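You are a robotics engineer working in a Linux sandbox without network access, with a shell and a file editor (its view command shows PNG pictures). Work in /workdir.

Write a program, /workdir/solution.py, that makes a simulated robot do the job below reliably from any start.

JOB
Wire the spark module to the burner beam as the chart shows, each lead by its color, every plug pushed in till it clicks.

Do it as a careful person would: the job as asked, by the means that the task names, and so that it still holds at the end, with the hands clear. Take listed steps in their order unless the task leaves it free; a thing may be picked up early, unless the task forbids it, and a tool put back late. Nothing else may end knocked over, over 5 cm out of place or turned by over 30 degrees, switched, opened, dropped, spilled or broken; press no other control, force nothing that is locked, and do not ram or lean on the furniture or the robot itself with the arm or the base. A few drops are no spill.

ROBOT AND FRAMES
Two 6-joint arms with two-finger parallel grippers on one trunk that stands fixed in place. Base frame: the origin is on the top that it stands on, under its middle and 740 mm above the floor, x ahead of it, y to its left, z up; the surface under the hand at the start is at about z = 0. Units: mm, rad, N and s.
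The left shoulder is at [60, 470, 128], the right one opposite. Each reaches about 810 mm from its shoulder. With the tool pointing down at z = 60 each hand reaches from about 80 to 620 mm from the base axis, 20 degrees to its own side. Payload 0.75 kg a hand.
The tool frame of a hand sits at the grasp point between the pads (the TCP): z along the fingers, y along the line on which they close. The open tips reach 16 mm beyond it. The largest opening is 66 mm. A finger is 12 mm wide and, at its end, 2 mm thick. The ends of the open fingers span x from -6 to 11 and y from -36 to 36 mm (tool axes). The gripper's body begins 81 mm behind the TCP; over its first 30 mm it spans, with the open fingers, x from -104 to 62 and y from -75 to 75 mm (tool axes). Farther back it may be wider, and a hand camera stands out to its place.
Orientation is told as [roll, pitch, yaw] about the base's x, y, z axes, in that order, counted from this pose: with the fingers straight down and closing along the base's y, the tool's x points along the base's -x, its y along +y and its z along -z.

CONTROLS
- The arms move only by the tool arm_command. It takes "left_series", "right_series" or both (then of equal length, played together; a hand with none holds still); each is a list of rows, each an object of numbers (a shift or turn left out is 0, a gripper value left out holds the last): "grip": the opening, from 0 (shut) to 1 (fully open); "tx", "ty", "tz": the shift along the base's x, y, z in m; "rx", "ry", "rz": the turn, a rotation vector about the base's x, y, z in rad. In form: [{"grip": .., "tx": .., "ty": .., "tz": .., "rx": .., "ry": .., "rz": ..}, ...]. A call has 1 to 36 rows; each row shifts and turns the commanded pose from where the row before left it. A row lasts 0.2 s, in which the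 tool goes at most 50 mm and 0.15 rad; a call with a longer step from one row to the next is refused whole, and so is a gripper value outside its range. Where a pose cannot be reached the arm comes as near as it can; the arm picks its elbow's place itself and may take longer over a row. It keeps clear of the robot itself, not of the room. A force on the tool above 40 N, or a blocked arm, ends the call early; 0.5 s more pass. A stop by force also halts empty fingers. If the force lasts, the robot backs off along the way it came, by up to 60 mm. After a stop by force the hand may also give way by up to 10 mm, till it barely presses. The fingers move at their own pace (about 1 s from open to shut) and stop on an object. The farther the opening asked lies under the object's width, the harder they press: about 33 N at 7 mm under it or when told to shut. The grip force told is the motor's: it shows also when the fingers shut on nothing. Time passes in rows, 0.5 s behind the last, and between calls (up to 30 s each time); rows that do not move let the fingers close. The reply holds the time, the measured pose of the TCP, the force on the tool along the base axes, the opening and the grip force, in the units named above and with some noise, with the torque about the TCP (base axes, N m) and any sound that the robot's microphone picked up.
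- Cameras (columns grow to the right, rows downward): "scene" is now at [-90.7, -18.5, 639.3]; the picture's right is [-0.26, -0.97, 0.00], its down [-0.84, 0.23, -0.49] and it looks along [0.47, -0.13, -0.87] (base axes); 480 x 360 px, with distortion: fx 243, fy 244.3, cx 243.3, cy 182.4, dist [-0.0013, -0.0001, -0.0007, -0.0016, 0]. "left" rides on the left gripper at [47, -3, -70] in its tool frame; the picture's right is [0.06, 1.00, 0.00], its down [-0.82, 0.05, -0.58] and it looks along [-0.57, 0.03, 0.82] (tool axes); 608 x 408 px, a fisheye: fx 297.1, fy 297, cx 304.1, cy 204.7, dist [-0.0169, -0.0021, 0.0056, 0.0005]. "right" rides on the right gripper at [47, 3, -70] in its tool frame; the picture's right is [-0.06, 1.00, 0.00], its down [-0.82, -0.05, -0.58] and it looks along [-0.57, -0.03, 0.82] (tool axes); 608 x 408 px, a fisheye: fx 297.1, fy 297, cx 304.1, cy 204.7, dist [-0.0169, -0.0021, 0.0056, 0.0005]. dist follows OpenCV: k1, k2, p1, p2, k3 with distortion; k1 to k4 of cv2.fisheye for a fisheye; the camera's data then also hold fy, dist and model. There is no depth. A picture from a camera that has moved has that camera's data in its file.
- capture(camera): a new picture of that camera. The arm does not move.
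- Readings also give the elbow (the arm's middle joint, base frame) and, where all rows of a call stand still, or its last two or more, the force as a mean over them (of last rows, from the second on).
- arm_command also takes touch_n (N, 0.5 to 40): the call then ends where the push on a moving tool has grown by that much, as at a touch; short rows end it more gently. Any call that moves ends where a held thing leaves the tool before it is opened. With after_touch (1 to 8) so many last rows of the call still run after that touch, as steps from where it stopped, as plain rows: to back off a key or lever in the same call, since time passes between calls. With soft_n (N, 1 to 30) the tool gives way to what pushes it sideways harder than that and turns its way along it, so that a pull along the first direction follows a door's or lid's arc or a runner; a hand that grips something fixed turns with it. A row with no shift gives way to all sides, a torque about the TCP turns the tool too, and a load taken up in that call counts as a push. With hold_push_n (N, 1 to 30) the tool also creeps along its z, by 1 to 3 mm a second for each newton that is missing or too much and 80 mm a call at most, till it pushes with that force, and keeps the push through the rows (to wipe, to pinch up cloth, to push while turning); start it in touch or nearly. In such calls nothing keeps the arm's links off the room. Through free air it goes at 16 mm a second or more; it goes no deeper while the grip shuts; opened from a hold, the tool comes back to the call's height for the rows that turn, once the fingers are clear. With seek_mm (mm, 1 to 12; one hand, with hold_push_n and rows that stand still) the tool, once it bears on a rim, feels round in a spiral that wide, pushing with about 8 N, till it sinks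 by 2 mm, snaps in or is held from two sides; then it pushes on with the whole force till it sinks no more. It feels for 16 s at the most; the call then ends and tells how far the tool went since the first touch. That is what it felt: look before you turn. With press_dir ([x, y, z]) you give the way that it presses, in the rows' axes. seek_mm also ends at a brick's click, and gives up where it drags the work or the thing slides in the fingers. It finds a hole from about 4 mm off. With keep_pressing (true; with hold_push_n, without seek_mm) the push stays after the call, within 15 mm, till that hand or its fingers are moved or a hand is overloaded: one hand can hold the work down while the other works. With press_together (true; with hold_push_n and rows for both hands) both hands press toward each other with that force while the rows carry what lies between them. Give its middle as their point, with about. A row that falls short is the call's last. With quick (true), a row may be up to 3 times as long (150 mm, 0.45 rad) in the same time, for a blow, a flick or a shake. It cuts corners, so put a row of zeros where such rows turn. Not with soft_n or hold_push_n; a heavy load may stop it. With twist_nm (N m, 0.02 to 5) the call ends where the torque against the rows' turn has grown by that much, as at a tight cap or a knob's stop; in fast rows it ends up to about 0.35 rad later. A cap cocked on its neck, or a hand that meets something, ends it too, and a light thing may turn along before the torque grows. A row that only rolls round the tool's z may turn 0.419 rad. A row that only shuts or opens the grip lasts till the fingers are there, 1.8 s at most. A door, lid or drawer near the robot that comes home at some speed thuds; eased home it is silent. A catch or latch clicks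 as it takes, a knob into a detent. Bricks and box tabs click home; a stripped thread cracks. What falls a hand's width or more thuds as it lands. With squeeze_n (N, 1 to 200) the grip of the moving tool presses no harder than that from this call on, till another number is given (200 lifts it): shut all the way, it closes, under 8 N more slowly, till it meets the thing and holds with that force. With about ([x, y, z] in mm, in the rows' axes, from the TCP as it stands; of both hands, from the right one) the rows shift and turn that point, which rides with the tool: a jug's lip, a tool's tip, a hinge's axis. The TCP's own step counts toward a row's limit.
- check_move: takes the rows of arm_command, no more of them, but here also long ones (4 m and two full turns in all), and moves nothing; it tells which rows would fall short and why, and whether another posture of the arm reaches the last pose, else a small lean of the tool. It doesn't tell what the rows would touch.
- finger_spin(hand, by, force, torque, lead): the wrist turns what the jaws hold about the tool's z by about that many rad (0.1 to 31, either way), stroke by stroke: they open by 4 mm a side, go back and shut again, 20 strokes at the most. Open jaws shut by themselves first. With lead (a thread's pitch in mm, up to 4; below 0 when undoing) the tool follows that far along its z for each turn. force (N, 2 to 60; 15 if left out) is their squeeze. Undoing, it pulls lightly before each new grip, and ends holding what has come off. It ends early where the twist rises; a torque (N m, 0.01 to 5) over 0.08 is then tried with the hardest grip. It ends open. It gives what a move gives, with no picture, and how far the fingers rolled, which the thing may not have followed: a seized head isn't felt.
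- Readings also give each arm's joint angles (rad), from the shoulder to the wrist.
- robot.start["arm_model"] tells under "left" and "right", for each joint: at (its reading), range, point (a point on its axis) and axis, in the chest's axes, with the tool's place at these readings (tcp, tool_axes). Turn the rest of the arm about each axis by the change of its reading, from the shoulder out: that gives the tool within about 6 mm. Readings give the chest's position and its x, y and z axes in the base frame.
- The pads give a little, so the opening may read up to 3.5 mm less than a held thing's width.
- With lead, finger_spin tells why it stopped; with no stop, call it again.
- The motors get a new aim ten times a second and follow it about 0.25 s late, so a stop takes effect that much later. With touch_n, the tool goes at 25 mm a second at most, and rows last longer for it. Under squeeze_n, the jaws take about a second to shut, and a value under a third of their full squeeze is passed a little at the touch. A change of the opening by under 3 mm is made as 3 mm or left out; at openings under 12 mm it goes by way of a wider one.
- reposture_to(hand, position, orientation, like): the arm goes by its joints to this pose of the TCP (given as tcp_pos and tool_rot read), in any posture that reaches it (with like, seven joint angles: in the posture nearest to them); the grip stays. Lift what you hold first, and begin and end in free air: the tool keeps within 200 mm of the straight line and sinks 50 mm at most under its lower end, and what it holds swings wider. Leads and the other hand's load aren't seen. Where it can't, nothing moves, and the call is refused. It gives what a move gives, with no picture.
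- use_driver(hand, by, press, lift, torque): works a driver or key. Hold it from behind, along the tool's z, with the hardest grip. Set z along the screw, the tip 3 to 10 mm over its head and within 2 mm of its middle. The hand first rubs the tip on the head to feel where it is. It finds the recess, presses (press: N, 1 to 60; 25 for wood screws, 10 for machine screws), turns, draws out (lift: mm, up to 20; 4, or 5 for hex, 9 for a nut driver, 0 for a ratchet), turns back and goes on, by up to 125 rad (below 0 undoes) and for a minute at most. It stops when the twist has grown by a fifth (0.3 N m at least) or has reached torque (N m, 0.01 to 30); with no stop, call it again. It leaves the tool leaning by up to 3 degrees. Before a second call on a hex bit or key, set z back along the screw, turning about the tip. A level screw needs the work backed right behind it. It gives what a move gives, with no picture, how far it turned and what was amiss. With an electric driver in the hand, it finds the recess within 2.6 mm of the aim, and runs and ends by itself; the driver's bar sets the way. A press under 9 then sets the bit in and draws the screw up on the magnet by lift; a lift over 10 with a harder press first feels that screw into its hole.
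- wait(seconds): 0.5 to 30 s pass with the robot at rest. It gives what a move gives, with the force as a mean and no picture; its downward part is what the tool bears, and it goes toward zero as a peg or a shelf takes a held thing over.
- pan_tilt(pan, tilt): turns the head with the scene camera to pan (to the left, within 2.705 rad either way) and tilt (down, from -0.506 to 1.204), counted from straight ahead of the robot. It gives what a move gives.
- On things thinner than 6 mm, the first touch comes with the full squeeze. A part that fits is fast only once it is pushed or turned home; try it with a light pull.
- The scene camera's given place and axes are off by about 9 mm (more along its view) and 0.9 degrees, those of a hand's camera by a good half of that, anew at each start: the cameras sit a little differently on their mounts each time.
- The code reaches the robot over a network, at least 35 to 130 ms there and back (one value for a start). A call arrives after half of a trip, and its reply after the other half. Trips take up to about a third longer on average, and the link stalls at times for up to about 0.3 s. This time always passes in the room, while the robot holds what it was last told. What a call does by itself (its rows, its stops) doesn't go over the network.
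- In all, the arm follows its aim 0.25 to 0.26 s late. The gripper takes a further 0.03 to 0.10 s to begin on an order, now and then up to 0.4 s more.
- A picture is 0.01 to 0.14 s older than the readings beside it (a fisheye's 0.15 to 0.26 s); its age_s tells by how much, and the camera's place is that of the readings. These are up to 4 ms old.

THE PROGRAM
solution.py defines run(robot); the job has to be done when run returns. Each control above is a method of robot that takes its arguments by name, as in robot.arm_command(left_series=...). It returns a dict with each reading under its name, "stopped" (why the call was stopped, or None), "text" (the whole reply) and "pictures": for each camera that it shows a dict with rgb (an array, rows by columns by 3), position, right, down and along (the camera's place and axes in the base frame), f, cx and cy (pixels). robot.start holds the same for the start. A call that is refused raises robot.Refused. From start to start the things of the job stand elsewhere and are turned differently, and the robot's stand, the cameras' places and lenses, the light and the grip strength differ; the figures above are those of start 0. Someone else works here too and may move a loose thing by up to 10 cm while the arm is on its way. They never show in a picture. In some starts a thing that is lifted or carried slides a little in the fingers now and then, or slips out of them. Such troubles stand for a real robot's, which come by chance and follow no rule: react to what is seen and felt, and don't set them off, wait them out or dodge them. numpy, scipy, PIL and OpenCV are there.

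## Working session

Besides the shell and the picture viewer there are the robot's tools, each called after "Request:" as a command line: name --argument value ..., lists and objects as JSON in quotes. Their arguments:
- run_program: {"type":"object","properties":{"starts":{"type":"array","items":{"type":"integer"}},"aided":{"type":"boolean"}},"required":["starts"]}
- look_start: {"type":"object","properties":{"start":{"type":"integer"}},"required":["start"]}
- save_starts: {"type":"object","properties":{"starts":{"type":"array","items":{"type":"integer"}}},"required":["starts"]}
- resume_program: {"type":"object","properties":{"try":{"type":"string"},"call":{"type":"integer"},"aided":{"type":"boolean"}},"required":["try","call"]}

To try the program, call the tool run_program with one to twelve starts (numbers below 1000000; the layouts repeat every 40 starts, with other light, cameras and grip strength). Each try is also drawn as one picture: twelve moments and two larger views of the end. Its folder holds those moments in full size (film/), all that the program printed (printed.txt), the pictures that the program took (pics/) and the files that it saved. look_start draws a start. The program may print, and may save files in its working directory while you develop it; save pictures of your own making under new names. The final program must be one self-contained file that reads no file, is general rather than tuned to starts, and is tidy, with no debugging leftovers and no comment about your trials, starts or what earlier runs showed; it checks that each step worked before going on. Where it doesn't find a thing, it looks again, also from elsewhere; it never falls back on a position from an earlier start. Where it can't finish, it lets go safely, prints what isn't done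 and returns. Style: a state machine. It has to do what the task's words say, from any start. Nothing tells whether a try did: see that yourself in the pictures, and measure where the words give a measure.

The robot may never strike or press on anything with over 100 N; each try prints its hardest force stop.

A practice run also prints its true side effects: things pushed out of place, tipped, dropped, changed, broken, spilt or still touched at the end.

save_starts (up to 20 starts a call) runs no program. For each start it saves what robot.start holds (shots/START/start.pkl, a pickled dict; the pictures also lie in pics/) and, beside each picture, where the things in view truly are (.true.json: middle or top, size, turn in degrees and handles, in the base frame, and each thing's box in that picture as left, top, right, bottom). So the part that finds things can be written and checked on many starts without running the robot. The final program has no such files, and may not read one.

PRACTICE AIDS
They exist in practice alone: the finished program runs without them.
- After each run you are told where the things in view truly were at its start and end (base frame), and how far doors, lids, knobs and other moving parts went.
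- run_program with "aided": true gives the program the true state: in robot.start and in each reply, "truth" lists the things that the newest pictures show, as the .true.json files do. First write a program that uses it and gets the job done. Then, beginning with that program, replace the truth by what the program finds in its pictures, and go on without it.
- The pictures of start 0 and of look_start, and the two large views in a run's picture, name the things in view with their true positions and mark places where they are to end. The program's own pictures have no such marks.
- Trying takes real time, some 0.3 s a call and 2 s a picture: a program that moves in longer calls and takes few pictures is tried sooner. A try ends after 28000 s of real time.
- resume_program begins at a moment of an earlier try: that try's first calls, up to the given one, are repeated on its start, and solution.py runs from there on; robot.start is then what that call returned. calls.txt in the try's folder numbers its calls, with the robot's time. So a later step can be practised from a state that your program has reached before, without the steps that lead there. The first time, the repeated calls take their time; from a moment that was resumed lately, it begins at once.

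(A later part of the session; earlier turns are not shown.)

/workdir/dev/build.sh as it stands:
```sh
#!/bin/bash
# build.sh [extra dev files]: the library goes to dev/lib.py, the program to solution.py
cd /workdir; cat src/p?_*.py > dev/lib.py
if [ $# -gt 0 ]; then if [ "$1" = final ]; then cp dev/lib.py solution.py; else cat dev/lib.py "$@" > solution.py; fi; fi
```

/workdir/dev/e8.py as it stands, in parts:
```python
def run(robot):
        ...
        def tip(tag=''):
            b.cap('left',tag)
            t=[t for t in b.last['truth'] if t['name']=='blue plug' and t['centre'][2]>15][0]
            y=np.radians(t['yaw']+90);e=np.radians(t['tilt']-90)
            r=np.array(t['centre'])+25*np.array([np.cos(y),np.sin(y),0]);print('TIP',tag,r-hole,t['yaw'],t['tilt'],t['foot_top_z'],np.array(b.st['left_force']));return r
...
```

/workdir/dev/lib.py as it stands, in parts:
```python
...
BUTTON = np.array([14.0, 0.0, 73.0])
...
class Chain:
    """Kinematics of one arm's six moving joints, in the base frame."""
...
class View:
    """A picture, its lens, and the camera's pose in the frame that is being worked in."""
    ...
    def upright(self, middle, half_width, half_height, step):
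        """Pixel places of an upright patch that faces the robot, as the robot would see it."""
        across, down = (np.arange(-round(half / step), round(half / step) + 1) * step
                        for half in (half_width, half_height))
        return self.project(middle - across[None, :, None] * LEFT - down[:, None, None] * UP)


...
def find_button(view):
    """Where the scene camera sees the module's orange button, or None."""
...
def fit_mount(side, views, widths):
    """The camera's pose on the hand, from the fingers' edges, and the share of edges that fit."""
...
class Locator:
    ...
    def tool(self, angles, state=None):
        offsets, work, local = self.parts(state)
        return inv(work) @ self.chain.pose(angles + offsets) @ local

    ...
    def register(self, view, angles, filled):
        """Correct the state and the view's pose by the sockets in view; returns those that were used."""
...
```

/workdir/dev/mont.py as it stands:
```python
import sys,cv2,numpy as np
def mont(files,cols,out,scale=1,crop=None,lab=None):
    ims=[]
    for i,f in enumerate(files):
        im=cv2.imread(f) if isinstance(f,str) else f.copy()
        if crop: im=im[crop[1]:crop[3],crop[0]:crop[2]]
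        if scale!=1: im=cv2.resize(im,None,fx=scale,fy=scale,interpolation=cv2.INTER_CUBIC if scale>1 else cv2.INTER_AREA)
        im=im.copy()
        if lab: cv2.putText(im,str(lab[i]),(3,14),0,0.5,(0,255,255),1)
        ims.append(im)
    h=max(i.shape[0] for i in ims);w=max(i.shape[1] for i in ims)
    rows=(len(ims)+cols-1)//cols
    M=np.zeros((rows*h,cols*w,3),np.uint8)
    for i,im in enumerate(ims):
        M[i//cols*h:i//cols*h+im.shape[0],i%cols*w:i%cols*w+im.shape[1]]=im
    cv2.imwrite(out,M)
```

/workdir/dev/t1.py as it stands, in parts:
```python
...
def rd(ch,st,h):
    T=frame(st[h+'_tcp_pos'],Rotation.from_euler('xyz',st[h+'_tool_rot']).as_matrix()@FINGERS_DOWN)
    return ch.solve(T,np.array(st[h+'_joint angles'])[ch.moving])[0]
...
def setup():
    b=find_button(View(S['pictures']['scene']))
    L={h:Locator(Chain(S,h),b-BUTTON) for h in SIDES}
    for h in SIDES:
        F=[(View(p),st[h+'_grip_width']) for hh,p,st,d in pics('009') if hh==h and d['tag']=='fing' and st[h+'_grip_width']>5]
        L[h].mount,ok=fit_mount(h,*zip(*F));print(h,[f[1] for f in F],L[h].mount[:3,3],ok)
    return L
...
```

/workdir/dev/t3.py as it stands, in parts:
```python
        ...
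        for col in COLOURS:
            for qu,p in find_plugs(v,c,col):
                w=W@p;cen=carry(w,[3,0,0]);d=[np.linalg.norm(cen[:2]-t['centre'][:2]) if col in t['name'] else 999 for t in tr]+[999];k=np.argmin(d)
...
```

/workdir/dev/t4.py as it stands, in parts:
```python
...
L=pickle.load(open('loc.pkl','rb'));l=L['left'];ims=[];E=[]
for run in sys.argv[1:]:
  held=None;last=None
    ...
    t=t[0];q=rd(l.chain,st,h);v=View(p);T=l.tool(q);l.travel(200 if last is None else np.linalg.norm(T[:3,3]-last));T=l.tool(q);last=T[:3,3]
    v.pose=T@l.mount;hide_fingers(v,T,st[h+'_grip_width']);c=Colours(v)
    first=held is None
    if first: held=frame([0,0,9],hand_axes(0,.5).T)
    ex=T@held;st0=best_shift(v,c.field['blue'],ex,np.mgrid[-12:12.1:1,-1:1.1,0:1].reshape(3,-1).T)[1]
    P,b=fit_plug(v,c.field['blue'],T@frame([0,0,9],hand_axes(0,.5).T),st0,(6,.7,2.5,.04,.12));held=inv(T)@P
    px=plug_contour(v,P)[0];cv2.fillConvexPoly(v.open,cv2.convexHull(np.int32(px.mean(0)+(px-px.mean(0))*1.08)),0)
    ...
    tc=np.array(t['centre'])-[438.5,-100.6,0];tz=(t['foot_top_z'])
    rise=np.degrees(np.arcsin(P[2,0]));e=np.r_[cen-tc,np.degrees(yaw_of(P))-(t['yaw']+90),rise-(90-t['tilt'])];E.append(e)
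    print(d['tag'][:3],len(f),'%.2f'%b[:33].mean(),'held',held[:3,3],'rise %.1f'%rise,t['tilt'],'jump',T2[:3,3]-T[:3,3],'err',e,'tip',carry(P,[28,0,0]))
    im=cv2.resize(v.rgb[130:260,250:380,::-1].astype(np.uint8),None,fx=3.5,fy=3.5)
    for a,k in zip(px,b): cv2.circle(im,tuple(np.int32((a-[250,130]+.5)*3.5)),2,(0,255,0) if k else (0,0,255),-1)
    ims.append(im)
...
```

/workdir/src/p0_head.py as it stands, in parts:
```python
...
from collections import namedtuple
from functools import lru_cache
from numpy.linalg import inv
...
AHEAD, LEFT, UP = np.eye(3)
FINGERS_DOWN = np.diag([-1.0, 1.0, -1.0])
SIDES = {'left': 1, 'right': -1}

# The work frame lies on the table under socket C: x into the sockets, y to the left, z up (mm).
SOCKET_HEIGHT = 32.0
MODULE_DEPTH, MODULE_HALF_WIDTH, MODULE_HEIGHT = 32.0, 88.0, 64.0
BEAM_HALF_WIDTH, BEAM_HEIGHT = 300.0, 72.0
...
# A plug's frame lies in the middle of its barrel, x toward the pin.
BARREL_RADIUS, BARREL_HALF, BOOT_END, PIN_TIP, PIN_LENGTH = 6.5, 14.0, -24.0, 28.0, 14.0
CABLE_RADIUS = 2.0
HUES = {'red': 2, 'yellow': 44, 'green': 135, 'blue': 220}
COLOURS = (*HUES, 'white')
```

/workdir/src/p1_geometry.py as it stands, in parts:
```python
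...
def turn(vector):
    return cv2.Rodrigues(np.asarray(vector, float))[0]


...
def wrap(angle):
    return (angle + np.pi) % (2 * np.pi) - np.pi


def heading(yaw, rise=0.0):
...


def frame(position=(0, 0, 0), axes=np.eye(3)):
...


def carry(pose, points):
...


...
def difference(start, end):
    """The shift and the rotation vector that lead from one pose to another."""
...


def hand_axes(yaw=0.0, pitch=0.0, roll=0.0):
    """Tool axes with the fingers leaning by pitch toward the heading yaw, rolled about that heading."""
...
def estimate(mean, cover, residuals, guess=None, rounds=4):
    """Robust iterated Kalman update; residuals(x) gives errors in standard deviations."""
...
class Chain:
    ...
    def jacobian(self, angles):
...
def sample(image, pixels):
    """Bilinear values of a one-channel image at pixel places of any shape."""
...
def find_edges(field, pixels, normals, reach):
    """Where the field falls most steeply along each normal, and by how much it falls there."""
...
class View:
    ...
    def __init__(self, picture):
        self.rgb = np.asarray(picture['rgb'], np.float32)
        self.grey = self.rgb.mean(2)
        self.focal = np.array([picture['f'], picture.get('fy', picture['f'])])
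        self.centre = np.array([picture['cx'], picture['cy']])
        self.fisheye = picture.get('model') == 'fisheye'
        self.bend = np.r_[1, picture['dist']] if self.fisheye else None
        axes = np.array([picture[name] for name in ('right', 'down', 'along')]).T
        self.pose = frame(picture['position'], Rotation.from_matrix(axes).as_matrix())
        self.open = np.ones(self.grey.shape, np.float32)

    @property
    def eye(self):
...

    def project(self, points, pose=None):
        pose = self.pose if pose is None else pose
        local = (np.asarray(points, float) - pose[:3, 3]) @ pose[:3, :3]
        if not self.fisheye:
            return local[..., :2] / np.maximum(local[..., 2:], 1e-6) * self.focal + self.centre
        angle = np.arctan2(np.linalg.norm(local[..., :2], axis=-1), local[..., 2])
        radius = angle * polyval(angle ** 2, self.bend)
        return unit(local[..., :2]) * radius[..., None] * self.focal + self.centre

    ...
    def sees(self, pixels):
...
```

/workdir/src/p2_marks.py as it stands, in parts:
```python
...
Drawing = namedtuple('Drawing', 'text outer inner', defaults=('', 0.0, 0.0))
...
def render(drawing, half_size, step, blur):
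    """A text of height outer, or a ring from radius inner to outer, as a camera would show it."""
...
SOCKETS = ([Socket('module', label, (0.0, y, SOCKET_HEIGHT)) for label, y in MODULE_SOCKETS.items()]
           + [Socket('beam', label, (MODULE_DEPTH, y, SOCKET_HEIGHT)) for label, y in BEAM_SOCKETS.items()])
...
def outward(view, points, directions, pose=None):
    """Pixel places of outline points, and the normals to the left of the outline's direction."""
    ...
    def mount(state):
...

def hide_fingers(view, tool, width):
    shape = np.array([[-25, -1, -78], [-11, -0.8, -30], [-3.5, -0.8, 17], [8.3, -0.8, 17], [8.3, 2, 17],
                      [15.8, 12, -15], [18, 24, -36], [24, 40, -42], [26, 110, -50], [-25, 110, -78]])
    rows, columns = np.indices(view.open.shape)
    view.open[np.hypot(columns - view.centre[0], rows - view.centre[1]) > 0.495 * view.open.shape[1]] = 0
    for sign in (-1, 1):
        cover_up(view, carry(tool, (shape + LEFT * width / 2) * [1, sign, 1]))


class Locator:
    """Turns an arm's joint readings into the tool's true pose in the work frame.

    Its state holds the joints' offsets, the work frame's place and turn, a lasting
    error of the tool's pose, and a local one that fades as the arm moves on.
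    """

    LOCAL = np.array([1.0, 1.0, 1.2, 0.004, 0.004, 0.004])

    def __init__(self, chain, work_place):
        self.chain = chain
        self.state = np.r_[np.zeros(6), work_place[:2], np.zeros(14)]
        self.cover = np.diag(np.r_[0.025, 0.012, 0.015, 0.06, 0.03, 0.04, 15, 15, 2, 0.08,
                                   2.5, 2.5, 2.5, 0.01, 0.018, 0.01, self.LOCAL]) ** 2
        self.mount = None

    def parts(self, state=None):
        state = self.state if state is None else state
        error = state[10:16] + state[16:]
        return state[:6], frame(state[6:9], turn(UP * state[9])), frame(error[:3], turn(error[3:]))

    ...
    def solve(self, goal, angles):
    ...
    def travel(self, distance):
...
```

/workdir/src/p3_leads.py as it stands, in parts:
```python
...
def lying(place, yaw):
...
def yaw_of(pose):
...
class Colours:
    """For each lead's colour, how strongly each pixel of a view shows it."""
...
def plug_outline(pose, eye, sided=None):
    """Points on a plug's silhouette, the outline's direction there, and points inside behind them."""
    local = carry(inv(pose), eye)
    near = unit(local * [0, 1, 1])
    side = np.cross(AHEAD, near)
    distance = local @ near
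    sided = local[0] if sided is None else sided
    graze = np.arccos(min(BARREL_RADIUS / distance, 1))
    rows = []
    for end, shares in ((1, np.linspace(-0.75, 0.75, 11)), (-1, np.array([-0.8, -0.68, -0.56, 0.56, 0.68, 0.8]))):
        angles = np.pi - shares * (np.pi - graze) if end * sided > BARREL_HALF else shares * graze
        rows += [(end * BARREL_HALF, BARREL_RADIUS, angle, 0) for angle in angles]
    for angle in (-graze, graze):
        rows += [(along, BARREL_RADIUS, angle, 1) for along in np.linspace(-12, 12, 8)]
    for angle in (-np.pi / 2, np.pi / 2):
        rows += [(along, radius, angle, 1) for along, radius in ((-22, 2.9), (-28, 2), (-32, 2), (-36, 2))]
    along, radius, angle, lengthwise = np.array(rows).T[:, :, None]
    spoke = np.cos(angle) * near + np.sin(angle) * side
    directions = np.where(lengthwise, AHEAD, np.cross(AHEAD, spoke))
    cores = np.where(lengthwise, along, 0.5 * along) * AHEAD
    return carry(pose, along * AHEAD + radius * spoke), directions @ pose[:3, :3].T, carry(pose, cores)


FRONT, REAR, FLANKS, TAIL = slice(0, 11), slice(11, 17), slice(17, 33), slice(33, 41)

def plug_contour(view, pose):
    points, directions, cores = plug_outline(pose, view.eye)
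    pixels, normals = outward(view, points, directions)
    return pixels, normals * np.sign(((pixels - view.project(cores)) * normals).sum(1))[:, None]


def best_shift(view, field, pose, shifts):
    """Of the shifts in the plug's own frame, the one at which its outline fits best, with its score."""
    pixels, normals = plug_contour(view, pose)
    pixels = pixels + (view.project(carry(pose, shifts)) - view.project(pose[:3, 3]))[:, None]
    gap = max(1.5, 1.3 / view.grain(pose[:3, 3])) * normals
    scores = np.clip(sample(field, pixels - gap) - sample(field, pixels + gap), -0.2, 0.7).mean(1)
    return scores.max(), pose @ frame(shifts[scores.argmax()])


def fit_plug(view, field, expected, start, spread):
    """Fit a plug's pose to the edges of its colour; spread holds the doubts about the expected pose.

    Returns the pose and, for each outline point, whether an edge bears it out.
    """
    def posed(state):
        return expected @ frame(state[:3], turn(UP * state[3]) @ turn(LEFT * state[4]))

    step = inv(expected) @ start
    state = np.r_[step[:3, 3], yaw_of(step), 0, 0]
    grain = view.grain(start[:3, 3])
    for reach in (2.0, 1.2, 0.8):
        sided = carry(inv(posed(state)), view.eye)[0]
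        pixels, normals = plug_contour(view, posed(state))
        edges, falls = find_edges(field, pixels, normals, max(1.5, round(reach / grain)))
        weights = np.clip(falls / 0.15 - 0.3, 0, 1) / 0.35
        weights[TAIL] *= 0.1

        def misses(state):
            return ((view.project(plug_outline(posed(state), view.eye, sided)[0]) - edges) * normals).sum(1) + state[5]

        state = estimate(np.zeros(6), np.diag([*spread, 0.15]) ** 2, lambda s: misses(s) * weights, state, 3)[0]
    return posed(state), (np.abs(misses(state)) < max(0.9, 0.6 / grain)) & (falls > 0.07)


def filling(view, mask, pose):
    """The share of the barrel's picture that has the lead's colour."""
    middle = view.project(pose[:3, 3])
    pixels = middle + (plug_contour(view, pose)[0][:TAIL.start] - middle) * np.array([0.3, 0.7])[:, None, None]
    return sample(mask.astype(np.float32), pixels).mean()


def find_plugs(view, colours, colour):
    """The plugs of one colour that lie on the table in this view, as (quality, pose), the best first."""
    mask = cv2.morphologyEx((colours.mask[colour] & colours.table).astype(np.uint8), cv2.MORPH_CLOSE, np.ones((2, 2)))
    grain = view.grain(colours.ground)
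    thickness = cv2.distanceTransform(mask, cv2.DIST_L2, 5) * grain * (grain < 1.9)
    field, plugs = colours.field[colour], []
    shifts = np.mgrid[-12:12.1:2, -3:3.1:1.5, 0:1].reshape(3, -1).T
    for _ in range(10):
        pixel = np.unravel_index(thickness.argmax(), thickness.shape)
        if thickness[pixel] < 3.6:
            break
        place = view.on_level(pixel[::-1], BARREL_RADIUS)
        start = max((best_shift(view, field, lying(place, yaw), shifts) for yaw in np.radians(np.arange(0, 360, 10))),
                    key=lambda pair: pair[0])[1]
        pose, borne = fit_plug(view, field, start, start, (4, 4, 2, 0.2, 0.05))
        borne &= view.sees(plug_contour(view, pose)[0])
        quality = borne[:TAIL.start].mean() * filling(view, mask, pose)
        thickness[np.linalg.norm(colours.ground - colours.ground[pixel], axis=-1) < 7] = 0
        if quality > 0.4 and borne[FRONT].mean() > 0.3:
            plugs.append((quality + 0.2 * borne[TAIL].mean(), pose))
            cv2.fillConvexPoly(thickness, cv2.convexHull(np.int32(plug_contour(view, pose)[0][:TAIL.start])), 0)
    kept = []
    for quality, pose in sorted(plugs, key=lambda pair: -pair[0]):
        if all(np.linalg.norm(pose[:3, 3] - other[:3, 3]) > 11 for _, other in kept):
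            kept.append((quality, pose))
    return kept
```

```bash
cd /workdir; python - <<'E'
s=open('src/p0_head.py').read()
s=s.replace("BARREL_RADIUS, BARREL_HALF, BOOT_END, PIN_TIP, PIN_LENGTH = 6.5, 14.0, -24.0, 28.0, 14.0","BARREL_RADIUS, BARREL_HALF, BOOT_END, PIN_LENGTH = 6.5, 12.75, -24.0, 13.5\nPIN_TIP = np.array([BARREL_HALF + PIN_LENGTH, 0, 0])")
open('src/p0_head.py','w').write(s)
s=open('src/p1_geometry.py').read()
s=s.replace('''        self.open = np.ones(self.grey.shape, np.float32)
''','''        self.open = np.ones(self.grey.shape, np.float32)
        self.mount = np.eye(4)
''')
open('src/p1_geometry.py','w').write(s)
s=open('src/p2_marks.py').read()
s=s.replace("def hide_fingers(view, tool, width):\n","def hide_fingers(view, width):\n    tool = view.pose @ inv(view.mount)\n")
open('src/p2_marks.py','w').write(s)
s=open('src/p3_leads.py').read()
s=s.replace("np.linspace(-12, 12, 8)","np.linspace(-11.5, 11.5, 8)").replace("((-22, 2.9), (-28, 2)","((-21, 3.1), (-28, 2)")
s=s.replace("np.array([-0.8, -0.68, -0.56, 0.56, 0.68, 0.8])","np.array([-0.88, -0.75, -0.62, 0.62, 0.75, 0.88])")
a=s.index("def plug_contour");b=s.index("def filling")
s=s[:a]+'''def plug_contour(view, pose):
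    """The silhouette's pixel places, its outward normals, and which points no finger hides."""
    points, directions, cores = plug_outline(pose, view.eye)
    pixels, normals = outward(view, points, directions)
    normals *= np.sign(((pixels - view.project(cores)) * normals).sum(1))[:, None]
    in_tool = carry(view.mount @ inv(view.pose), points)
    before_fingers = (in_tool[:, 0] > 9.5) & (np.linalg.norm(in_tool, axis=1) < 35)
    return pixels, normals, view.sees(pixels) | before_fingers


def best_shift(view, field, poses, reach):
    """Of the poses, each shifted by up to reach along and across, the one whose outline fits best."""
    shifts = np.mgrid[-reach[0]:reach[0] + 0.1:1.5, -reach[1]:reach[1] + 0.1:1.5, 0:1].reshape(3, -1).T
    options = []
    for pose in poses:
        pixels, normals, _ = plug_contour(view, pose)
        pixels = pixels + (view.project(carry(pose, shifts)) - view.project(pose[:3, 3]))[:, None]
        gap = max(1.5, 1.3 / view.grain(pose[:3, 3])) * normals
        scores = np.clip(sample(field, pixels - gap) - sample(field, pixels + gap), -0.2, 0.7).mean(1)
        options.append((scores.max(), pose @ frame(shifts[scores.argmax()])))
    return max(options, key=lambda option: option[0])[1]


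def fit_plug(view, colour, expected, start, spread):
    """Fit a plug's pose to the edges of its colour; spread holds the doubts about the expected pose.

    Returns the pose and, for each outline point, whether it is in view and whether an edge bears it out.
    """
    def posed(state):
        return expected @ frame(state[:3], turn(UP * state[3]) @ turn(LEFT * state[4]))

    step = inv(expected) @ start
    inset = -0.12 if colour == 'white' else -0.35
    state = np.r_[step[:3, 3], yaw_of(step), -step[2, 0], 0]
    grain = view.grain(start[:3, 3])
    for reach in (2.0, 1.2, 0.8):
        sided = carry(inv(posed(state)), view.eye)[0]
        pixels, normals, shown = plug_contour(view, posed(state))
        edges, falls = find_edges(view.colours.field[colour], pixels, normals, max(1.5, round(reach / grain)))
        weights = shown * np.clip(falls / 0.15 - 0.3, 0, 1) / 0.3
        weights[TAIL] *= min(0.3 * grain, 1)

        def misses(state):
            outline = view.project(plug_outline(posed(state), view.eye, sided)[0])
            return ((outline - edges) * normals).sum(1) + inset + state[5]

        state = estimate(np.zeros(6), np.diag([*spread, 0.08]) ** 2, lambda s: misses(s) * weights, state, 3)[0]
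    return posed(state), shown, shown & (np.abs(misses(state)) < max(0.9, 0.6 / grain)) & (falls > 0.07)


'''+s[b:]
s=s.replace('''    shifts = np.mgrid[-12:12.1:2, -3:3.1:1.5, 0:1].reshape(3, -1).T
''','')
s=s.replace('''        start = max((best_shift(view, field, lying(place, yaw), shifts) for yaw in np.radians(np.arange(0, 360, 10))),
                    key=lambda pair: pair[0])[1]
        pose, borne = fit_plug(view, field, start, start, (4, 4, 2, 0.2, 0.05))
        borne &= view.sees(plug_contour(view, pose)[0])
''','''        start = best_shift(view, field, [lying(place, yaw) for yaw in np.radians(np.arange(0, 360, 10))], (12, 3))
        pose, _, borne = fit_plug(view, colour, start, start, (4, 4, 2, 0.2, 0.05))
''')
s=s.replace("def find_plugs(view, colours, colour):","def find_plugs(view, colour):").replace('''the best first."""
    mask =''','''the best first."""
    colours = view.colours
    mask =''')
open('src/p3_leads.py','w').write(s)
s=open('src/p1_geometry.py').read()
s=s.replace('''    def project(self''','''    @cached_property
    def colours(self):
        return Colours(self)

    def project(self''',1)
open('src/p1_geometry.py','w').write(s)
s=open('src/p0_head.py').read().replace("import lru_cache","import cached_property, lru_cache");open('src/p0_head.py','w').write(s)
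s=open('dev/t1.py').read().replace("hide_fingers(v,T,","v.mount=l.mount;hide_fingers(v,");open('dev/t1.py','w').write(s)
s=open('dev/t3.py').read().replace("hide_fingers(v,T,","v.mount=l.mount;hide_fingers(v,").replace("find_plugs(v,c,","find_plugs(v,");open('dev/t3.py','w').write(s)
s=open('dev/t4.py').read().replace("hide_fingers(v,T,","v.mount=l.mount;hide_fingers(v,")
s=s.replace("best_shift(v,c.field['blue'],ex,np.mgrid[-12:12.1:1,-1:1.1,0:1].reshape(3,-1).T)[1]","best_shift(v,c.field['blue'],[T@H0@frame(axes=turn(LEFT*r)) for r in(-.15,-.07,0,.07,.15)],(12,1.5))").replace("P,b=fit_plug(v,c.field['blue'],T@frame([0,0,9],hand_axes(0,.5).T),st0,(6,.7,2.5,.04,.12))","P,sh,b=fit_plug(v,'blue',T@H0,st0,(6,.7,1,.04,.12))")
s=s.replace("for run in","H0=frame([-2,0,13.5],hand_axes(0,.5).T)\nfor run in").replace("[3,0,0]","[1.25,0,0]").replace("[28,0,0]","PIN_TIP").replace("(90-t['tilt'])","(t['tilt']-90)").replace("[438.5,","[438.7,").replace("(0,0,255),-1)","(0,0,255),-1)").replace("'%.2f'%b[:33].mean()","b[:33].sum(),sh[:33].sum()")
open('dev/t4.py','w').write(s)
E
dev/build.sh; cd dev; python t4.py 007 011 | awk 'NR<8||NR%4==0||NR>52' | cut -c1-170
```

```text
 2 11 11 held [-7.29  0.53 16.4 ] rise 0.2 90 jump [-0.08  0.27 -0.39] err [-2.27 -0.09  0.6   0.28  0.19] tip [-32.04 204.37  32.68]
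 2 11 11 held [-5.93  0.5  15.62] rise 2.4 90 jump [-0.19  0.07  0.31] err [-3.69 -0.14  0.66 -0.21  2.45] tip [ -1.47 248.11  35.72]
 2 11 11 held [-7.37  0.46 16.5 ] rise -0.6 90 jump [-0.63 -0.14  0.1 ] err [-2.75 -0.58  1.09  0.02 -0.57] tip [ 20.49 248.77  34.84]
ap 2 11 11 held [-2.59  0.1  13.56] rise -1.8 90 jump [-0.1   0.09 -0.07] err [-2.07 -0.59  0.97  0.04 -1.83] tip [ -4.78 244.59  36.17]
ap 2 15 15 held [-4.88  0.31 17.46] rise 2.2 90 jump [-0.92 -0.54  0.9 ] err [ 0.46 -0.16 -0.31  0.18  2.24] tip [ 18.74 248.08  28.67]
ap 2 9 9 held [-3.68 -0.04 14.52] rise -3.1 90 jump [ 0.22  0.23 -0.32] err [-1.02 -0.45  1.64  0.47 -3.11] tip [ 23.24 246.93  31.28]
bef 2 10 10 held [-3.83 -0.13 14.33] rise -3.9 90 jump [ 0.16 -0.05 -0.01] err [-1.41 -0.05  1.85  0.53 -3.9 ] tip [ 28.83 246.35  32.15]
aft 2 12 12 held [-3.3   0.04 14.77] rise -1.0 90 jump [0.11 0.16 0.19] err [-1.63 -0.75  0.97 -0.07 -1.02] tip [ 33.66 245.39  32.52]
bef 2 9 9 held [-4.29  0.09 15.03] rise -3.7 90 jump [ 0.48 -0.01 -0.09] err [-1.14  0.13  1.59  0.67 -3.67] tip [ 29.11 242.58  31.99]
ap 2 9 9 held [-4.64  0.01 15.09] rise -3.3 93 jump [ 0.19 -0.02  0.11] err [-1.27 -0.58  1.79  1.84 -6.28] tip [ 24.98 244.95  34.36]
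ap 2 11 11 held [-3.    0.06 14.06] rise 0.8 94 jump [-0.27  0.2   0.33] err [-3.28  0.31  1.55  1.62 -3.17] tip [ 14.02 244.74  30.92]
ap 1 15 15 held [-4.98  0.27 17.68] rise 6.8 94 jump [-0.02  0.31 -0.11] err [ 0.74  0.13 -0.77  1.46  2.79] tip [  8.86 247.5   31.19]
aft 2 15 15 held [-4.47  0.25 15.92] rise 6.8 97 jump [ 0.02 -0.03  0.06] err [ 0.43 -0.12  0.6   1.83 -0.25] tip [ 31.55 249.84  32.54]
bef 5 14 14 held [-4.52  0.28 15.9 ] rise 8.1 98 jump [ 0.05 -0.39  0.25] err [ 1.47 -0.87 -0.04  1.49  0.09] tip [-0.48 67.51 35.48]
ap 5 10 10 held [-3.32  0.1  13.95] rise 5.4 98 jump [0.28 0.05 0.27] err [-0.72 -0.3   0.68  1.94 -2.64] tip [-7.53 70.27 39.02]
ap 6 13 13 held [-3.52  0.05 14.69] rise 4.6 98 jump [ 0.22 -0.11 -0.22] err [-0.65 -0.44  1.09  2.1  -3.36] tip [-14.43  67.77  36.11]
ap 4 11 11 held [-3.19 -0.05 14.03] rise 3.4 98 jump [-0.01  0.2   0.09] err [-1.78 -1.14  1.62  1.76 -4.64] tip [-24.53  68.92  31.09]
aft 5 15 15 held [-4.15  0.12 15.77] rise 5.9 98 jump [ 0.22 -0.13 -0.29] err [ 0.29 -0.92  0.92  1.05 -2.11] tip [-0.55 64.27 34.49]
bef 5 13 13 held [-3.3  0.  14.5] rise 4.8 98 jump [ 0.18 -0.21  0.16] err [-1.32 -0.64  1.4   1.86 -3.22] tip [-4.11 68.46 38.48]
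aft 5 15 15 held [-4.19  0.08 15.83] rise 5.5 97 jump [ 0.28  0.28 -0.26] err [ 0.43 -0.23  0.56  1.1  -1.53] tip [-0.39 65.98 37.95]
[-0.89 -0.36  0.87  1.25 -2.34] [1.3  0.38 0.74 0.66 2.49]
```

```bash
cd /workdir; python - <<'E'
s=open('src/p1_geometry.py').read()
s=s.replace("        self.mount = np.eye(4)\n","        self.mount, self.opening = np.eye(4), FULL_OPENING\n")
open('src/p1_geometry.py','w').write(s)
s=open('src/p0_head.py').read().replace("SIDES = {'left': 1, 'right': -1}\n","SIDES = {'left': 1, 'right': -1}\nFULL_OPENING = 66.0\n");open('src/p0_head.py','w').write(s)
s=open('src/p2_marks.py').read()
s=s.replace("def hide_fingers(view, width):\n","def hide_fingers(view):\n").replace("(shape + LEFT * width / 2)","(shape + LEFT * view.opening / 2)")
s=s.replace('''class Locator:''','''def in_finger(points, opening, margin):
    """Which points, given in the tool frame, lie within margin of a finger."""
    x, out, up = points[..., 0], np.abs(points[..., 1]) - opening / 2, 16.3 - points[..., 2]
    return ((up > -margin) & (x > -2.7 - 0.17 * up - margin) & (x < 7.3 + 0.23 * up + margin)
            & (out > -0.3 * margin) & (out < 1.6 + 0.34 * up + margin))


class Locator:''')
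open('src/p2_marks.py','w').write(s)
s=open('src/p3_leads.py').read()
a=s.index("    in_tool = carry(view.mount");b=s.index("def best_shift")
s=s[:a]+'''    in_tool = carry(view.mount @ inv(view.pose), points)
    if np.linalg.norm(in_tool[0]) > 40:
        return pixels, normals, view.sees(pixels)
    sight = np.linspace(in_tool, 0.5 * (in_tool + view.mount[:3, 3]), 25)
    return pixels, normals, ~in_finger(sight, view.opening, 0.8).any(0)


'''+s[b:]
open('src/p3_leads.py','w').write(s)
for f,w in(('t1',"st[h+'_grip_width']"),('t3','66.'),('t4',"st[h+'_grip_width']")):
    s=open(f'dev/{f}.py').read().replace(f"hide_fingers(v,{w})",f"v.opening={w};hide_fingers(v)");open(f'dev/{f}.py','w').write(s)
E
dev/build.sh; cd dev; sed -i 's/H0=frame(\[-2,0,13.5\]/H0=frame([-3,0,14.8]/' t4.py; python t4.py 007 011 | awk 'NR<8||NR%4==0||NR>52' | cut -c1-170
```

```text
 2 19 19 held [-8.9   0.65 18.09] rise -0.4 90 jump [-0.08  0.27 -0.39] err [-0.03  0.07 -0.08  0.25 -0.4 ] tip [-29.8  204.53  31.75]
 2 17 17 held [-6.54  0.54 16.49] rise 3.0 90 jump [-0.19  0.07  0.31] err [-2.72 -0.09  0.22 -0.3   3.04] tip [ -0.51 248.12  35.54]
 2 16 16 held [-7.64  0.54 17.13] rise 0.6 90 jump [-0.63 -0.14  0.1 ] err [-2.2  -0.49  0.7   0.07  0.57] tip [ 21.04 248.88  34.94]
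ap 2 14 14 held [-3.16  0.13 14.57] rise -0.6 90 jump [-0.1   0.09 -0.07] err [-1.07 -0.58  0.41 -0.07 -0.59] tip [ -3.78 244.55  36.15]
ap 2 14 14 held [-3.17  0.12 14.58] rise -0.8 90 jump [-0.92 -0.54  0.9 ] err [-2.47 -0.33  1.28  0.14 -0.76] tip [ 15.83 247.89  28.95]
ap 2 14 14 held [-3.05 -0.01 14.07] rise -2.1 90 jump [ 0.22  0.23 -0.32] err [-1.79 -0.41  1.74  0.35 -2.1 ] tip [ 22.49 246.91  31.82]
bef 2 14 14 held [-3.12 -0.05 14.17] rise -1.6 90 jump [ 0.16 -0.05 -0.01] err [-2.11  0.03  1.69  0.22 -1.6 ] tip [ 28.18 246.29  32.99]
aft 2 14 14 held [-3.46 -0.01 14.92] rise -1.2 90 jump [0.11 0.16 0.19] err [-1.42 -0.79  0.91  0.21 -1.2 ] tip [ 33.88 245.47  32.39]
bef 2 15 15 held [-4.52  0.14 16.64] rise 1.2 90 jump [ 0.48 -0.01 -0.09] err [-0.13  0.15  0.41  0.23  1.19] tip [ 30.16 242.42  32.93]
ap 2 14 14 held [-3.43  0.04 14.49] rise -0.3 93 jump [ 0.19 -0.02  0.11] err [-2.62 -0.55  1.77  1.54 -3.33] tip [ 23.68 244.85  35.63]
ap 2 14 14 held [-3.68 -0.   14.88] rise 0.9 94 jump [-0.27  0.2   0.33] err [-2.29  0.24  1.19  2.05 -3.07] tip [ 15.01 244.86  30.59]
ap 1 14 14 held [-3.07  0.04 14.16] rise 1.9 94 jump [-0.02  0.31 -0.11] err [-2.67 -0.08  1.22  1.61 -2.13] tip [  5.62 247.35  31.03]
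aft 2 15 15 held [-3.06  0.15 13.53] rise 3.5 97 jump [ 0.02 -0.03  0.06] err [-1.96 -0.21  1.94  2.39 -3.5 ] tip [ 29.29 249.99  32.46]
bef 5 15 15 held [-3.56  0.13 14.29] rise 6.0 98 jump [ 0.05 -0.39  0.25] err [-0.16 -0.98  0.84  1.75 -1.99] tip [-2.   67.51 35.46]
ap 5 15 15 held [-3.48  0.11 14.19] rise 5.7 98 jump [0.28 0.05 0.27] err [-0.47 -0.29  0.55  2.02 -2.33] tip [-7.29 70.32 39.02]
ap 6 15 15 held [-3.8   0.04 15.25] rise 5.6 98 jump [ 0.22 -0.11 -0.22] err [-0.13 -0.46  0.77  2.12 -2.45] tip [-13.95  67.76  36.19]
ap 4 14 14 held [-3.69 -0.   15.01] rise 4.9 98 jump [-0.01  0.2   0.09] err [-0.86 -1.1   1.05  1.67 -3.1 ] tip [-23.66  68.92  31.19]
aft 5 16 16 held [-3.98  0.1  15.56] rise 5.8 98 jump [ 0.22 -0.13 -0.29] err [ 0.04 -0.95  1.03  0.92 -2.18] tip [-0.8  64.18 34.56]
bef 5 15 15 held [-3.51 -0.02 14.88] rise 5.4 98 jump [ 0.18 -0.21  0.16] err [-0.96 -0.67  1.19  1.98 -2.64] tip [-3.77 68.49 38.52]
aft 5 16 16 held [-3.59 -0.02 14.83] rise 4.3 97 jump [ 0.28  0.28 -0.26] err [-0.57 -0.32  1.13  1.18 -2.73] tip [-1.35 65.92 37.99]
[-1.29 -0.38  0.93  1.24 -1.88] [1.04 0.38 0.52 0.71 1.23]
```

```bash
cd /workdir/dev; cat > t6.py <<'E'
from t1 import *
OBS=pickle.load(open('obs.pkl','rb'));ims=[]
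def rect(v,x):
    px=v.upright(np.array([x,0,170.]),220,170,1.);return np.dstack([sample(v.rgb[...,k],px) for k in(2,1,0)]).astype(np.uint8)
for k in (1,0,11,31): ims.append(rect(OBS[k][2],220))
for i in (2,7,9,10):
    s=pickle.load(open(f'../shots/{i}/start.pkl','rb'));b=find_button(View(s['pictures']['scene']));h='right'
    l=Locator(Chain(s,h),b-BUTTON);v=View(s['pictures'][h]);l.mount,ok=fit_mount(h,[v],[66.]);q=rd(l.chain,s,h)
    v.pose=l.tool(q)@l.mount;v.mount=l.mount;hide_fingers(v);f=l.register(v,q,());ims.append(rect(v,220))
mont(ims,4,'../v/a.png')
E
python t6.py
```

```text
(no output)
```

View /workdir/v/a.png

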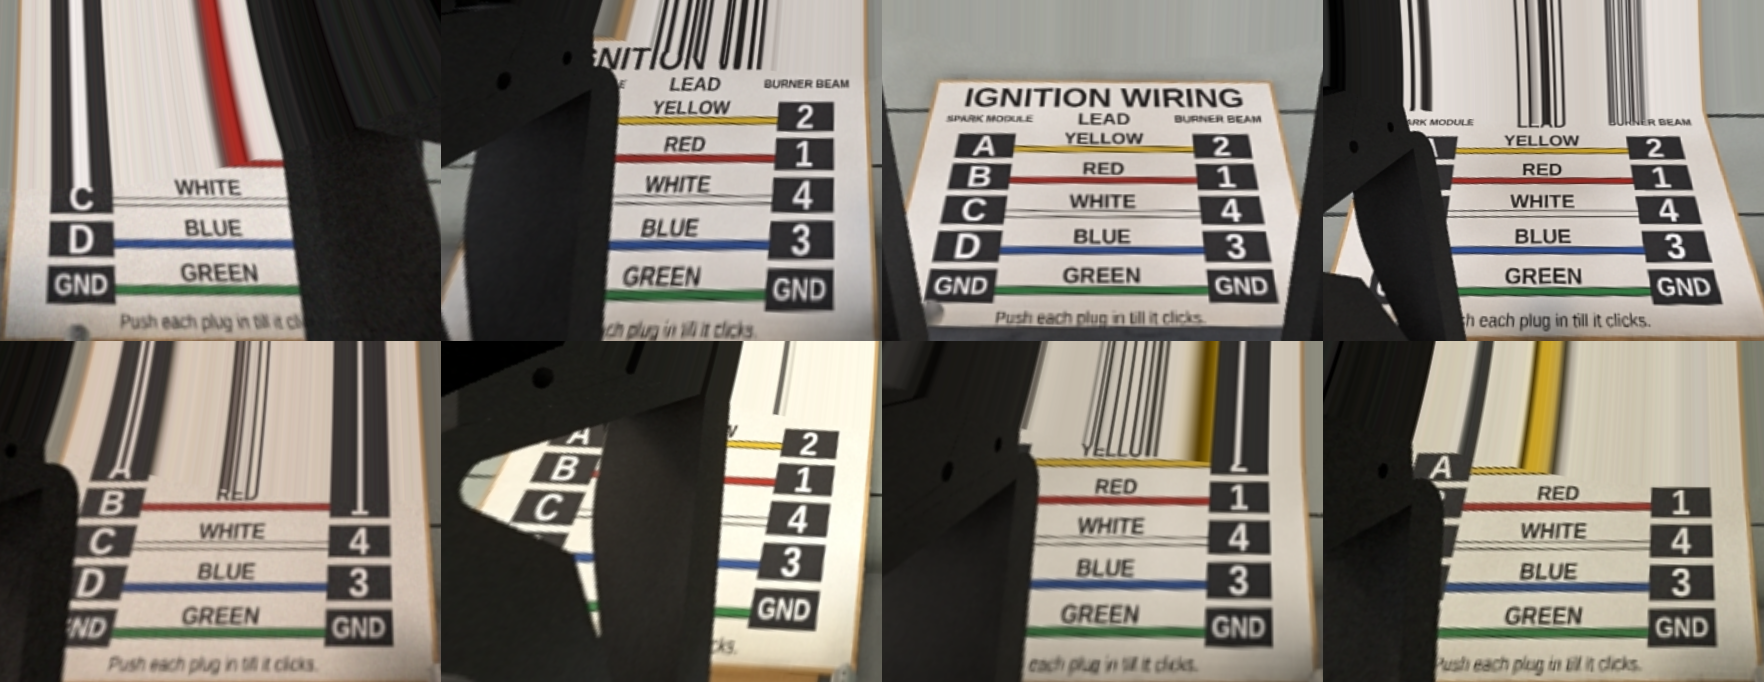

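```bash
cd /workdir; cat >> src/p0_head.py <<'E'
LEAD_REACH = 330.0
CHART_MIDDLE = np.array([220.0, 0.0, 170.0])
E
cat >> src/p3_leads.py <<'E'


def refit_plug(view, colour, expected, spread, reach, rises=(0,)):
    """Find a plug again close to where it is expected; None if the picture does not bear it out."""
    options = [expected @ frame(axes=turn(LEFT * rise)) for rise in rises]
    start = best_shift(view, view.colours.field[colour], options, reach)
    pose, shown, borne = fit_plug(view, colour, expected, start, spread)
    share = borne[:TAIL.start].sum() / max(shown[:TAIL.start].sum(), 12)
    return pose if share > 0.55 and filling(view, view.colours.mask[colour], pose) > 0.5 else None


def plug_patch(view, pose, margin):
    """The pixels that a plug's barrel and boot cover, widened by margin mm."""
    angles = np.linspace(0, 2 * np.pi, 16)
    rims = [np.c_[np.full(16, along), (radius + margin) * np.cos(angles), (radius + margin) * np.sin(angles)]
            for along, radius in ((BARREL_HALF + margin, BARREL_RADIUS), (-BARREL_HALF - margin, BARREL_RADIUS),
                                  (BOOT_END - 15, CABLE_RADIUS))]
    hull = cv2.convexHull(np.int32(np.round(view.project(carry(pose, np.vstack(rims))))))
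    return cv2.fillConvexPoly(np.zeros(view.grey.shape, np.uint8), hull, 1) > 0


def crowding(view, mask, spot, inner, outer, heights):
    """How much of the room that two fingers need on both sides of a spot is taken by the mask."""
    points = np.stack(np.meshgrid(np.linspace(-8, 8, 9), np.linspace(inner, outer, 8), heights), -1).reshape(-1, 3)
    return max(sample(mask.astype(np.float32), view.project(carry(spot, points * [1, sign, 1]))).mean()
               for sign in (-1, 1))


def trace_cable(view, colour, plug):
    """Frames along a plug's cable, 5 mm apart, each with x toward the plug."""
    place, yaw = carry(plug, BOOT_END * AHEAD), yaw_of(plug)
    bends, course, gaps = np.linspace(-0.4, 0.4, 17), [], 0
    while len(course) < 26 and gaps < 4:
        place[2] = max(place[2] - 0.5, CABLE_RADIUS)
        probes = place - np.array([heading(yaw + bend) for bend in bends])[:, None] * np.arange(3, 16, 3)[:, None]
        pixels = view.project(probes)
        strength = np.minimum(sample(view.colours.field[colour], pixels), 2).mean(1)
        yaw += bends[(ndimage.gaussian_filter1d(strength, 1.5, mode='nearest') - 0.1 * np.abs(bends)).argmax()]
        place = place - 5 * heading(yaw)
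        pixel = view.project(place[None])
        on_cable = view.sees(pixel)[0] and sample(view.colours.mask[colour].astype(np.float32), pixel)[0] > 0.5
        gaps = 0 if on_cable else gaps + 1
        course.append(frame(place, turn(UP * yaw)) if on_cable else None)
    return course


# ---------------------------------------------------------------- the chart

def label_scores(box, labels):
    """How well each label fits the white lettering of a chart box, given as 64 x 36 pixels."""
    def score(label, height):
        template = render(Drawing(label, height), (27 if len(label) > 1 else 14, 14), 1.0, (1.0, 1.0))
        return cv2.matchTemplate(box[2:-2, 3:-3], template, cv2.TM_CCOEFF_NORMED).max()

    return [max(score(label, share * (17 if len(label) > 1 else 22)) for share in (0.9, 1, 1.1)) for label in labels]


def read_chart(view):
    """The two sockets for each colour as the chart shows them, or None if this view does not tell."""
    pixels = view.upright(CHART_MIDDLE, 240, 190, 1.0)
    value = sample(view.rgb.max(2), pixels)
    dark = ndimage.binary_fill_holes(value < 0.42 * np.percentile(value, 90))
    patches, count = ndimage.label(ndimage.binary_opening(dark, np.ones((13, 17))))
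    boxes = []
    for index in range(1, count + 1):
        points = np.argwhere(patches == index)[:, ::-1]
        corners = np.float32([points[(points @ way).argmax()] for way in ((-1, -1), (1, -1), (1, 1), (-1, 1))])
        width, height = np.ptp(points, axis=0)
        if 800 < len(points) < 4000 and 1.3 < width / height < 3 and cv2.contourArea(corners) > 0.8 * len(points):
            boxes.append(corners)
    if len(boxes) != 2 * len(COLOURS):
        return None
    boxes.sort(key=lambda corners: corners[:, 0].mean())
    columns = [sorted(half, key=lambda corners: corners[:, 1].mean()) for half in (boxes[:5], boxes[5:])]
    square, ends = np.float32([[0, 0], [63, 0], [63, 35], [0, 35]]), []
    for part, column in zip(('module', 'beam'), columns):
        sockets = [socket for socket in SOCKETS if socket.part == part]
        scores = np.array([label_scores(cv2.warpPerspective(value, cv2.getPerspectiveTransform(box, square), (64, 36)),
                                        [socket.label for socket in sockets]) for box in column])
        rows, picks = linear_sum_assignment(-scores)
        if scores[rows, picks].min() < 0.55:
            return None
        ends.append([sockets[pick] for pick in picks])
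    strengths = []
    for left, right in zip(*columns):
        line = np.linspace(left[1:3].mean(0), right[[0, 3]].mean(0), 40)[4:-4, None] + [[0, k] for k in range(-4, 5)]
        strengths.append([np.median(sample(sample(view.colours.field[colour], pixels), line).max(1))
                          for colour in HUES] + [0.2])
    picks = np.argmax(strengths, 1)
    if len(set(picks)) < len(COLOURS):
        return None
    return {COLOURS[pick]: pair for pick, pair in zip(picks, zip(*ends))}
E
cat > src/p4_arm.py <<'E'


# ---------------------------------------------------------------- one arm

class Trouble(Exception):
    """A step has not worked."""


class Arm:
    """Moves one hand to true poses in the work frame, making up for the joints' friction and sag."""

    STIFFNESS = np.array([170, 250, 350, 100, 160, 30]) * 1e3
    FRICTION = np.array([2.5, 17, 8, 3, 4, 3]) * 1e-3
    SCATTER = np.array([1, 2, 2, 3, 3, 3]) * 1e-3
    HULL = np.array([[x, y, -81] for x in (-104, -20, 62) for y in (-75, 0, 75)]
                    + [[x, y, -110] for x in (-104, 62) for y in (-75, 75)]
                    + [[65, y, -60] for y in (-20, 20)]
                    + [[x, y, z] for x, z in ((-12, -30), (18, -30), (-6, 0), (11, 0), (2, 16)) for y in (-18, 18)])

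    def __init__(self, robot, side):
        self.robot, self.side, self.sign = robot, side, SIDES[side]
        self.chain = Chain(robot.start, side)
        self.locator = Locator(self.chain)
        self.read(robot.start)
        self.aim = self.chain.pose(self.angles)
        self.lag = np.c_[np.zeros(6), self.FRICTION]
        self.lag_cover = np.array([np.diag([0.01, 0.001 + 0.15 * friction]) ** 2 for friction in self.FRICTION])
        self.way = np.zeros(6)

    @property
    def pose(self):
        return self.locator.tool(self.angles)

    def read(self, reply):
        def reading(name):
            return np.array(reply[f'{self.side}_{name}'], float)

        pose = frame(reading('tcp_pos'), Rotation.from_euler('xyz', reading('tool_rot')).as_matrix() @ FINGERS_DOWN)
        self.angles = self.chain.solve(pose, reading('joint angles')[self.chain.moving])[0]
        self.opening, self.squeeze = float(reading('grip_width')), float(reading('gripper_force'))
        self.force = reading('force')
        self.clicked = any(sound in str(reply.get('heard')) for sound in ('snap', 'click'))

    def strain(self, angles):
        """Nil for an easy posture; over 1 near full stretch, a straight wrist or a joint's limit."""
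        room = np.minimum(angles - self.chain.limits[:, 0], self.chain.limits[:, 1] - angles).min()
        return max((1.05 - angles[2]) / 0.55, (0.7 - angles[4]) / 0.45, (0.35 - room) / 0.25, 0)

    def collides(self, pose, seated):
        x, y, z = carry(pose, self.HULL).T
        module = (x > -3) & (np.abs(y) < MODULE_HALF_WIDTH + 3) & (z < BUTTON[2] + 10)
        beam = (x > MODULE_DEPTH - 3) & (np.abs(y) < BEAM_HALF_WIDTH + 25) & (z < BEAM_HEIGHT + 10)
        plugs = [(x > socket.place[0] - 55) & (np.hypot(y - socket.place[1], z - SOCKET_HEIGHT) < 11)
                 for socket in seated]
        in_base = carry(self.locator.parts()[1] @ pose, np.vstack([self.HULL, [[0, 0, -200]]]))
        return ((module | beam | (x > 150) | (z < -4)).any() or np.any(plugs)
                or np.linalg.norm(in_base[:, :2], axis=1).min() < 85
                or np.linalg.norm(in_base[:, :2] - self.chain.points[0, :2], axis=1).min() < 130)

    def effort(self, poses, seated=()):
        """The worst strain over the poses; infinite if one is out of reach or would collide."""
        worst = 0.0
        for pose in poses:
            if self.collides(pose, seated):
                return np.inf
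            in_base = self.locator.parts()[1] @ pose
            swing = np.arctan2(*(in_base[:2, 3] - self.chain.points[0, :2])[::-1])
            twist = wrap(np.arctan2(-in_base[0, 1], in_base[1, 1]) - swing)
            angles, miss = self.locator.solve(pose, np.array([-swing, 0.7, 1.3, 0, 1.1, twist]))
            worst = max(worst, self.strain(angles))
            if miss > 0.5 or worst > 1:
                return np.inf
        return worst

    def route(self, goals, pace):
        """Joint angles along straight lines through the goals, with a rest at each."""
        path, angles, pose = [], self.angles, self.pose
        for goal in goals:
            shift, rotation = difference(pose, goal)
            count = int(max(np.linalg.norm(shift) / pace, np.linalg.norm(rotation) / 0.12)) + 1
            for share in np.arange(1, count + 1) / count:
                between = frame(pose[:3, 3] + share * shift, turn(share * rotation) @ pose[:3, :3])
                angles, miss = self.locator.solve(between, angles)
                if miss > 3:
                    raise Trouble(f'the {self.side} arm cannot reach there')
                path.append(angles)
            path.append(angles)
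            pose = goal
        return path

    def send(self, rows):
        before = self.angles
        for first in range(0, len(rows), 36):
            reply = self.robot.arm_command(**{f'{self.side}_series': rows[first:first + 36]})
            self.read(reply)
            if reply['stopped']:
                self.aim = self.chain.pose(self.angles)
                self.lag[:, 0] = 0
                self.lag_cover[:, 0, 0] += 0.005 ** 2
                raise Trouble(f"the {self.side} arm was stopped: {reply['stopped']}")
        self.locator.travel(400 * np.linalg.norm(self.angles - before))

    def move(self, *goals, pace=42.0, opening=None, push=None):
        """Go through the goals; with push, end by pressing along the work frame's x with that force."""
        start, rows = self.angles, []
        path = self.route(goals, pace)
        loads = np.zeros(len(path))
        if push is not None:
            path += [path[-1]] * 2
            loads = np.r_[loads[1:], 0.5, 1, 1] * push
        lever = self.chain.jacobian(path[-1])[1][:3].T @ self.locator.parts()[1][:3, 0] / self.STIFFNESS
        for before, angles, load in zip([start] + path, path, loads):
            self.way = np.where(np.abs(angles - before) > 0.0005, np.sign(angles - before), self.way)
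            command = angles + self.lag[:, 0] + self.way * self.lag[:, 1] + load * lever
            aim = self.chain.pose(command)
            shift, rotation = difference(self.aim, aim)
            count = int(max(np.linalg.norm(shift) / 49, np.linalg.norm(rotation) / 0.145)) + 1
            steps = np.r_[shift / 1000, rotation] / count
            rows += [dict(zip(('tx', 'ty', 'tz', 'rx', 'ry', 'rz'), steps.tolist())) for _ in range(count)]
            self.aim = aim
        if opening is not None:
            rows[0]['grip'] = opening / FULL_OPENING
        self.send(rows)
        if push is None:
            self.learn(command - self.angles, self.angles - start)

    def learn(self, lags, travel):
        """Update each joint's steady lag and friction from how far it has stayed behind its command."""
        for joint, (lag, cover) in enumerate(zip(self.lag, self.lag_cover)):
            cover[0, 0] += (0.03 * np.linalg.norm(travel)) ** 2 + 0.0005 ** 2
            slope = np.array([1, self.way[joint]])
            surprise = lags[joint] - slope @ lag
            if abs(travel[joint]) > 0.002 or surprise * self.way[joint] > 0:
                gain = cover @ slope / (slope @ cover @ slope + self.SCATTER[joint] ** 2)
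                lag += gain * np.clip(surprise, -0.03, 0.03)
                cover -= np.outer(gain, slope @ cover)

    def grip(self, opening):
        self.send([{'grip': opening / FULL_OPENING}, {'tx': 0.0}, {'tx': 0.0}])

    def picture(self):
        return View(self.robot.capture(camera=self.side)['pictures'][self.side])

    def look(self, seated=(), held=None):
        """A picture with its pose corrected by the sockets in view; fingers and known plugs are masked."""
        view = self.picture()
        view.mount, view.opening = self.locator.mount, self.opening
        view.pose = self.pose @ view.mount
        hide_fingers(view)
        for plug in [home(socket) for socket in seated] + ([] if held is None else [self.pose @ held]):
            view.open[plug_patch(view, plug, 0.8)] = 0
        view.marks = self.locator.register(view, self.angles, seated)
        return view


def home(socket):
    """The pose of a plug that is pushed all the way into a socket."""
    return frame(socket.place - BARREL_HALF * AHEAD)


def grasp_pose(pitch, along, depth, flipped=False):
    """The tool's pose in a plug's or cable's frame: pads at x = along, fingertips depth under the axis."""
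    height = 16.3 * np.cos(pitch) + 7.3 * np.sin(pitch) - depth
    ahead = (height - 2.3 * np.sin(pitch)) * np.tan(pitch) - 2.3 * np.cos(pitch)
    return (frame(along * AHEAD, turn(UP * np.pi * flipped))
            @ frame([-ahead, 0, height], hand_axes(pitch=pitch)))
E
python - <<'E'
s=open('/workdir/src/p2_marks.py').read()
s=s.replace("def __init__(self, chain, work_place):","def __init__(self, chain):").replace("np.r_[np.zeros(6), work_place[:2], np.zeros(14)]","np.r_[np.zeros(6), 480.0, np.zeros(15)]")
s=s.replace('''    def parts(self''','''    def place_work(self, place):
        self.state[6:8] = place[:2]

    def parts(self''')
open('/workdir/src/p2_marks.py','w').write(s)
s=open('/workdir/src/p1_geometry.py').read()
s=s.replace("self.mount, self.opening = np.eye(4), FULL_OPENING","self.mount, self.opening, self.marks = np.eye(4), FULL_OPENING, {}")
open('/workdir/src/p1_geometry.py','w').write(s)
s=open('/workdir/dev/t1.py').read()
s=s.replace("def rd(","def mk(s,h,b):\n    l=Locator(Chain(s,h));l.place_work(b-BUTTON);return l\ndef rd(").replace("Locator(Chain(S,h),b-BUTTON)","mk(S,h,b)");open('/workdir/dev/t1.py','w').write(s)
E
dev/build.sh; cd dev; cat > t7.py <<'E'
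from t1 import *
OBS=pickle.load(open('obs.pkl','rb'))
for k,o in enumerate(OBS):
    r=read_chart(o[2])
    if r: print(k,o[2].eye,{c:(a.label,b.label) for c,(a,b) in r.items()})
for h,q,v,f in OBS[:3]+OBS[9:11]:
    l=pickle.load(open('loc.pkl','rb'))[h];T=l.chain.pose(q);sw=np.arctan2(*(T[:2,3]-l.chain.points[0,:2])[::-1]);print(h,q,sw,wrap(np.arctan2(-T[0,1],T[1,1])-sw),T[:3,3])
E
python t7.py
```

```text
right [ 0.65 -0.1   1.46 -0.    1.79  0.65] 0.6480071639389933 -0.6479586129280097 [ 314.8 -277.   295.7]
left [1.09 0.56 0.7  0.   1.9  1.09] -1.090010678780958 1.0878842509021789 [288.1  32.8 241.4]
left [0.99 0.51 0.97 0.   1.69 0.99] -0.9901779031844857 0.9919498712913866 [329.9  58.7 190. ]
right [ 0.7   0.25  1.66 -0.    1.22  0.7 ] 0.6989250790791303 -0.6988847571605508 [ 378.4 -202.3  104.7]
right [ 0.89  0.41  1.58 -0.27  0.99  1.02] 0.7981262851773031 -0.79748929515767 [ 397.4 -123.8   64.5]
```

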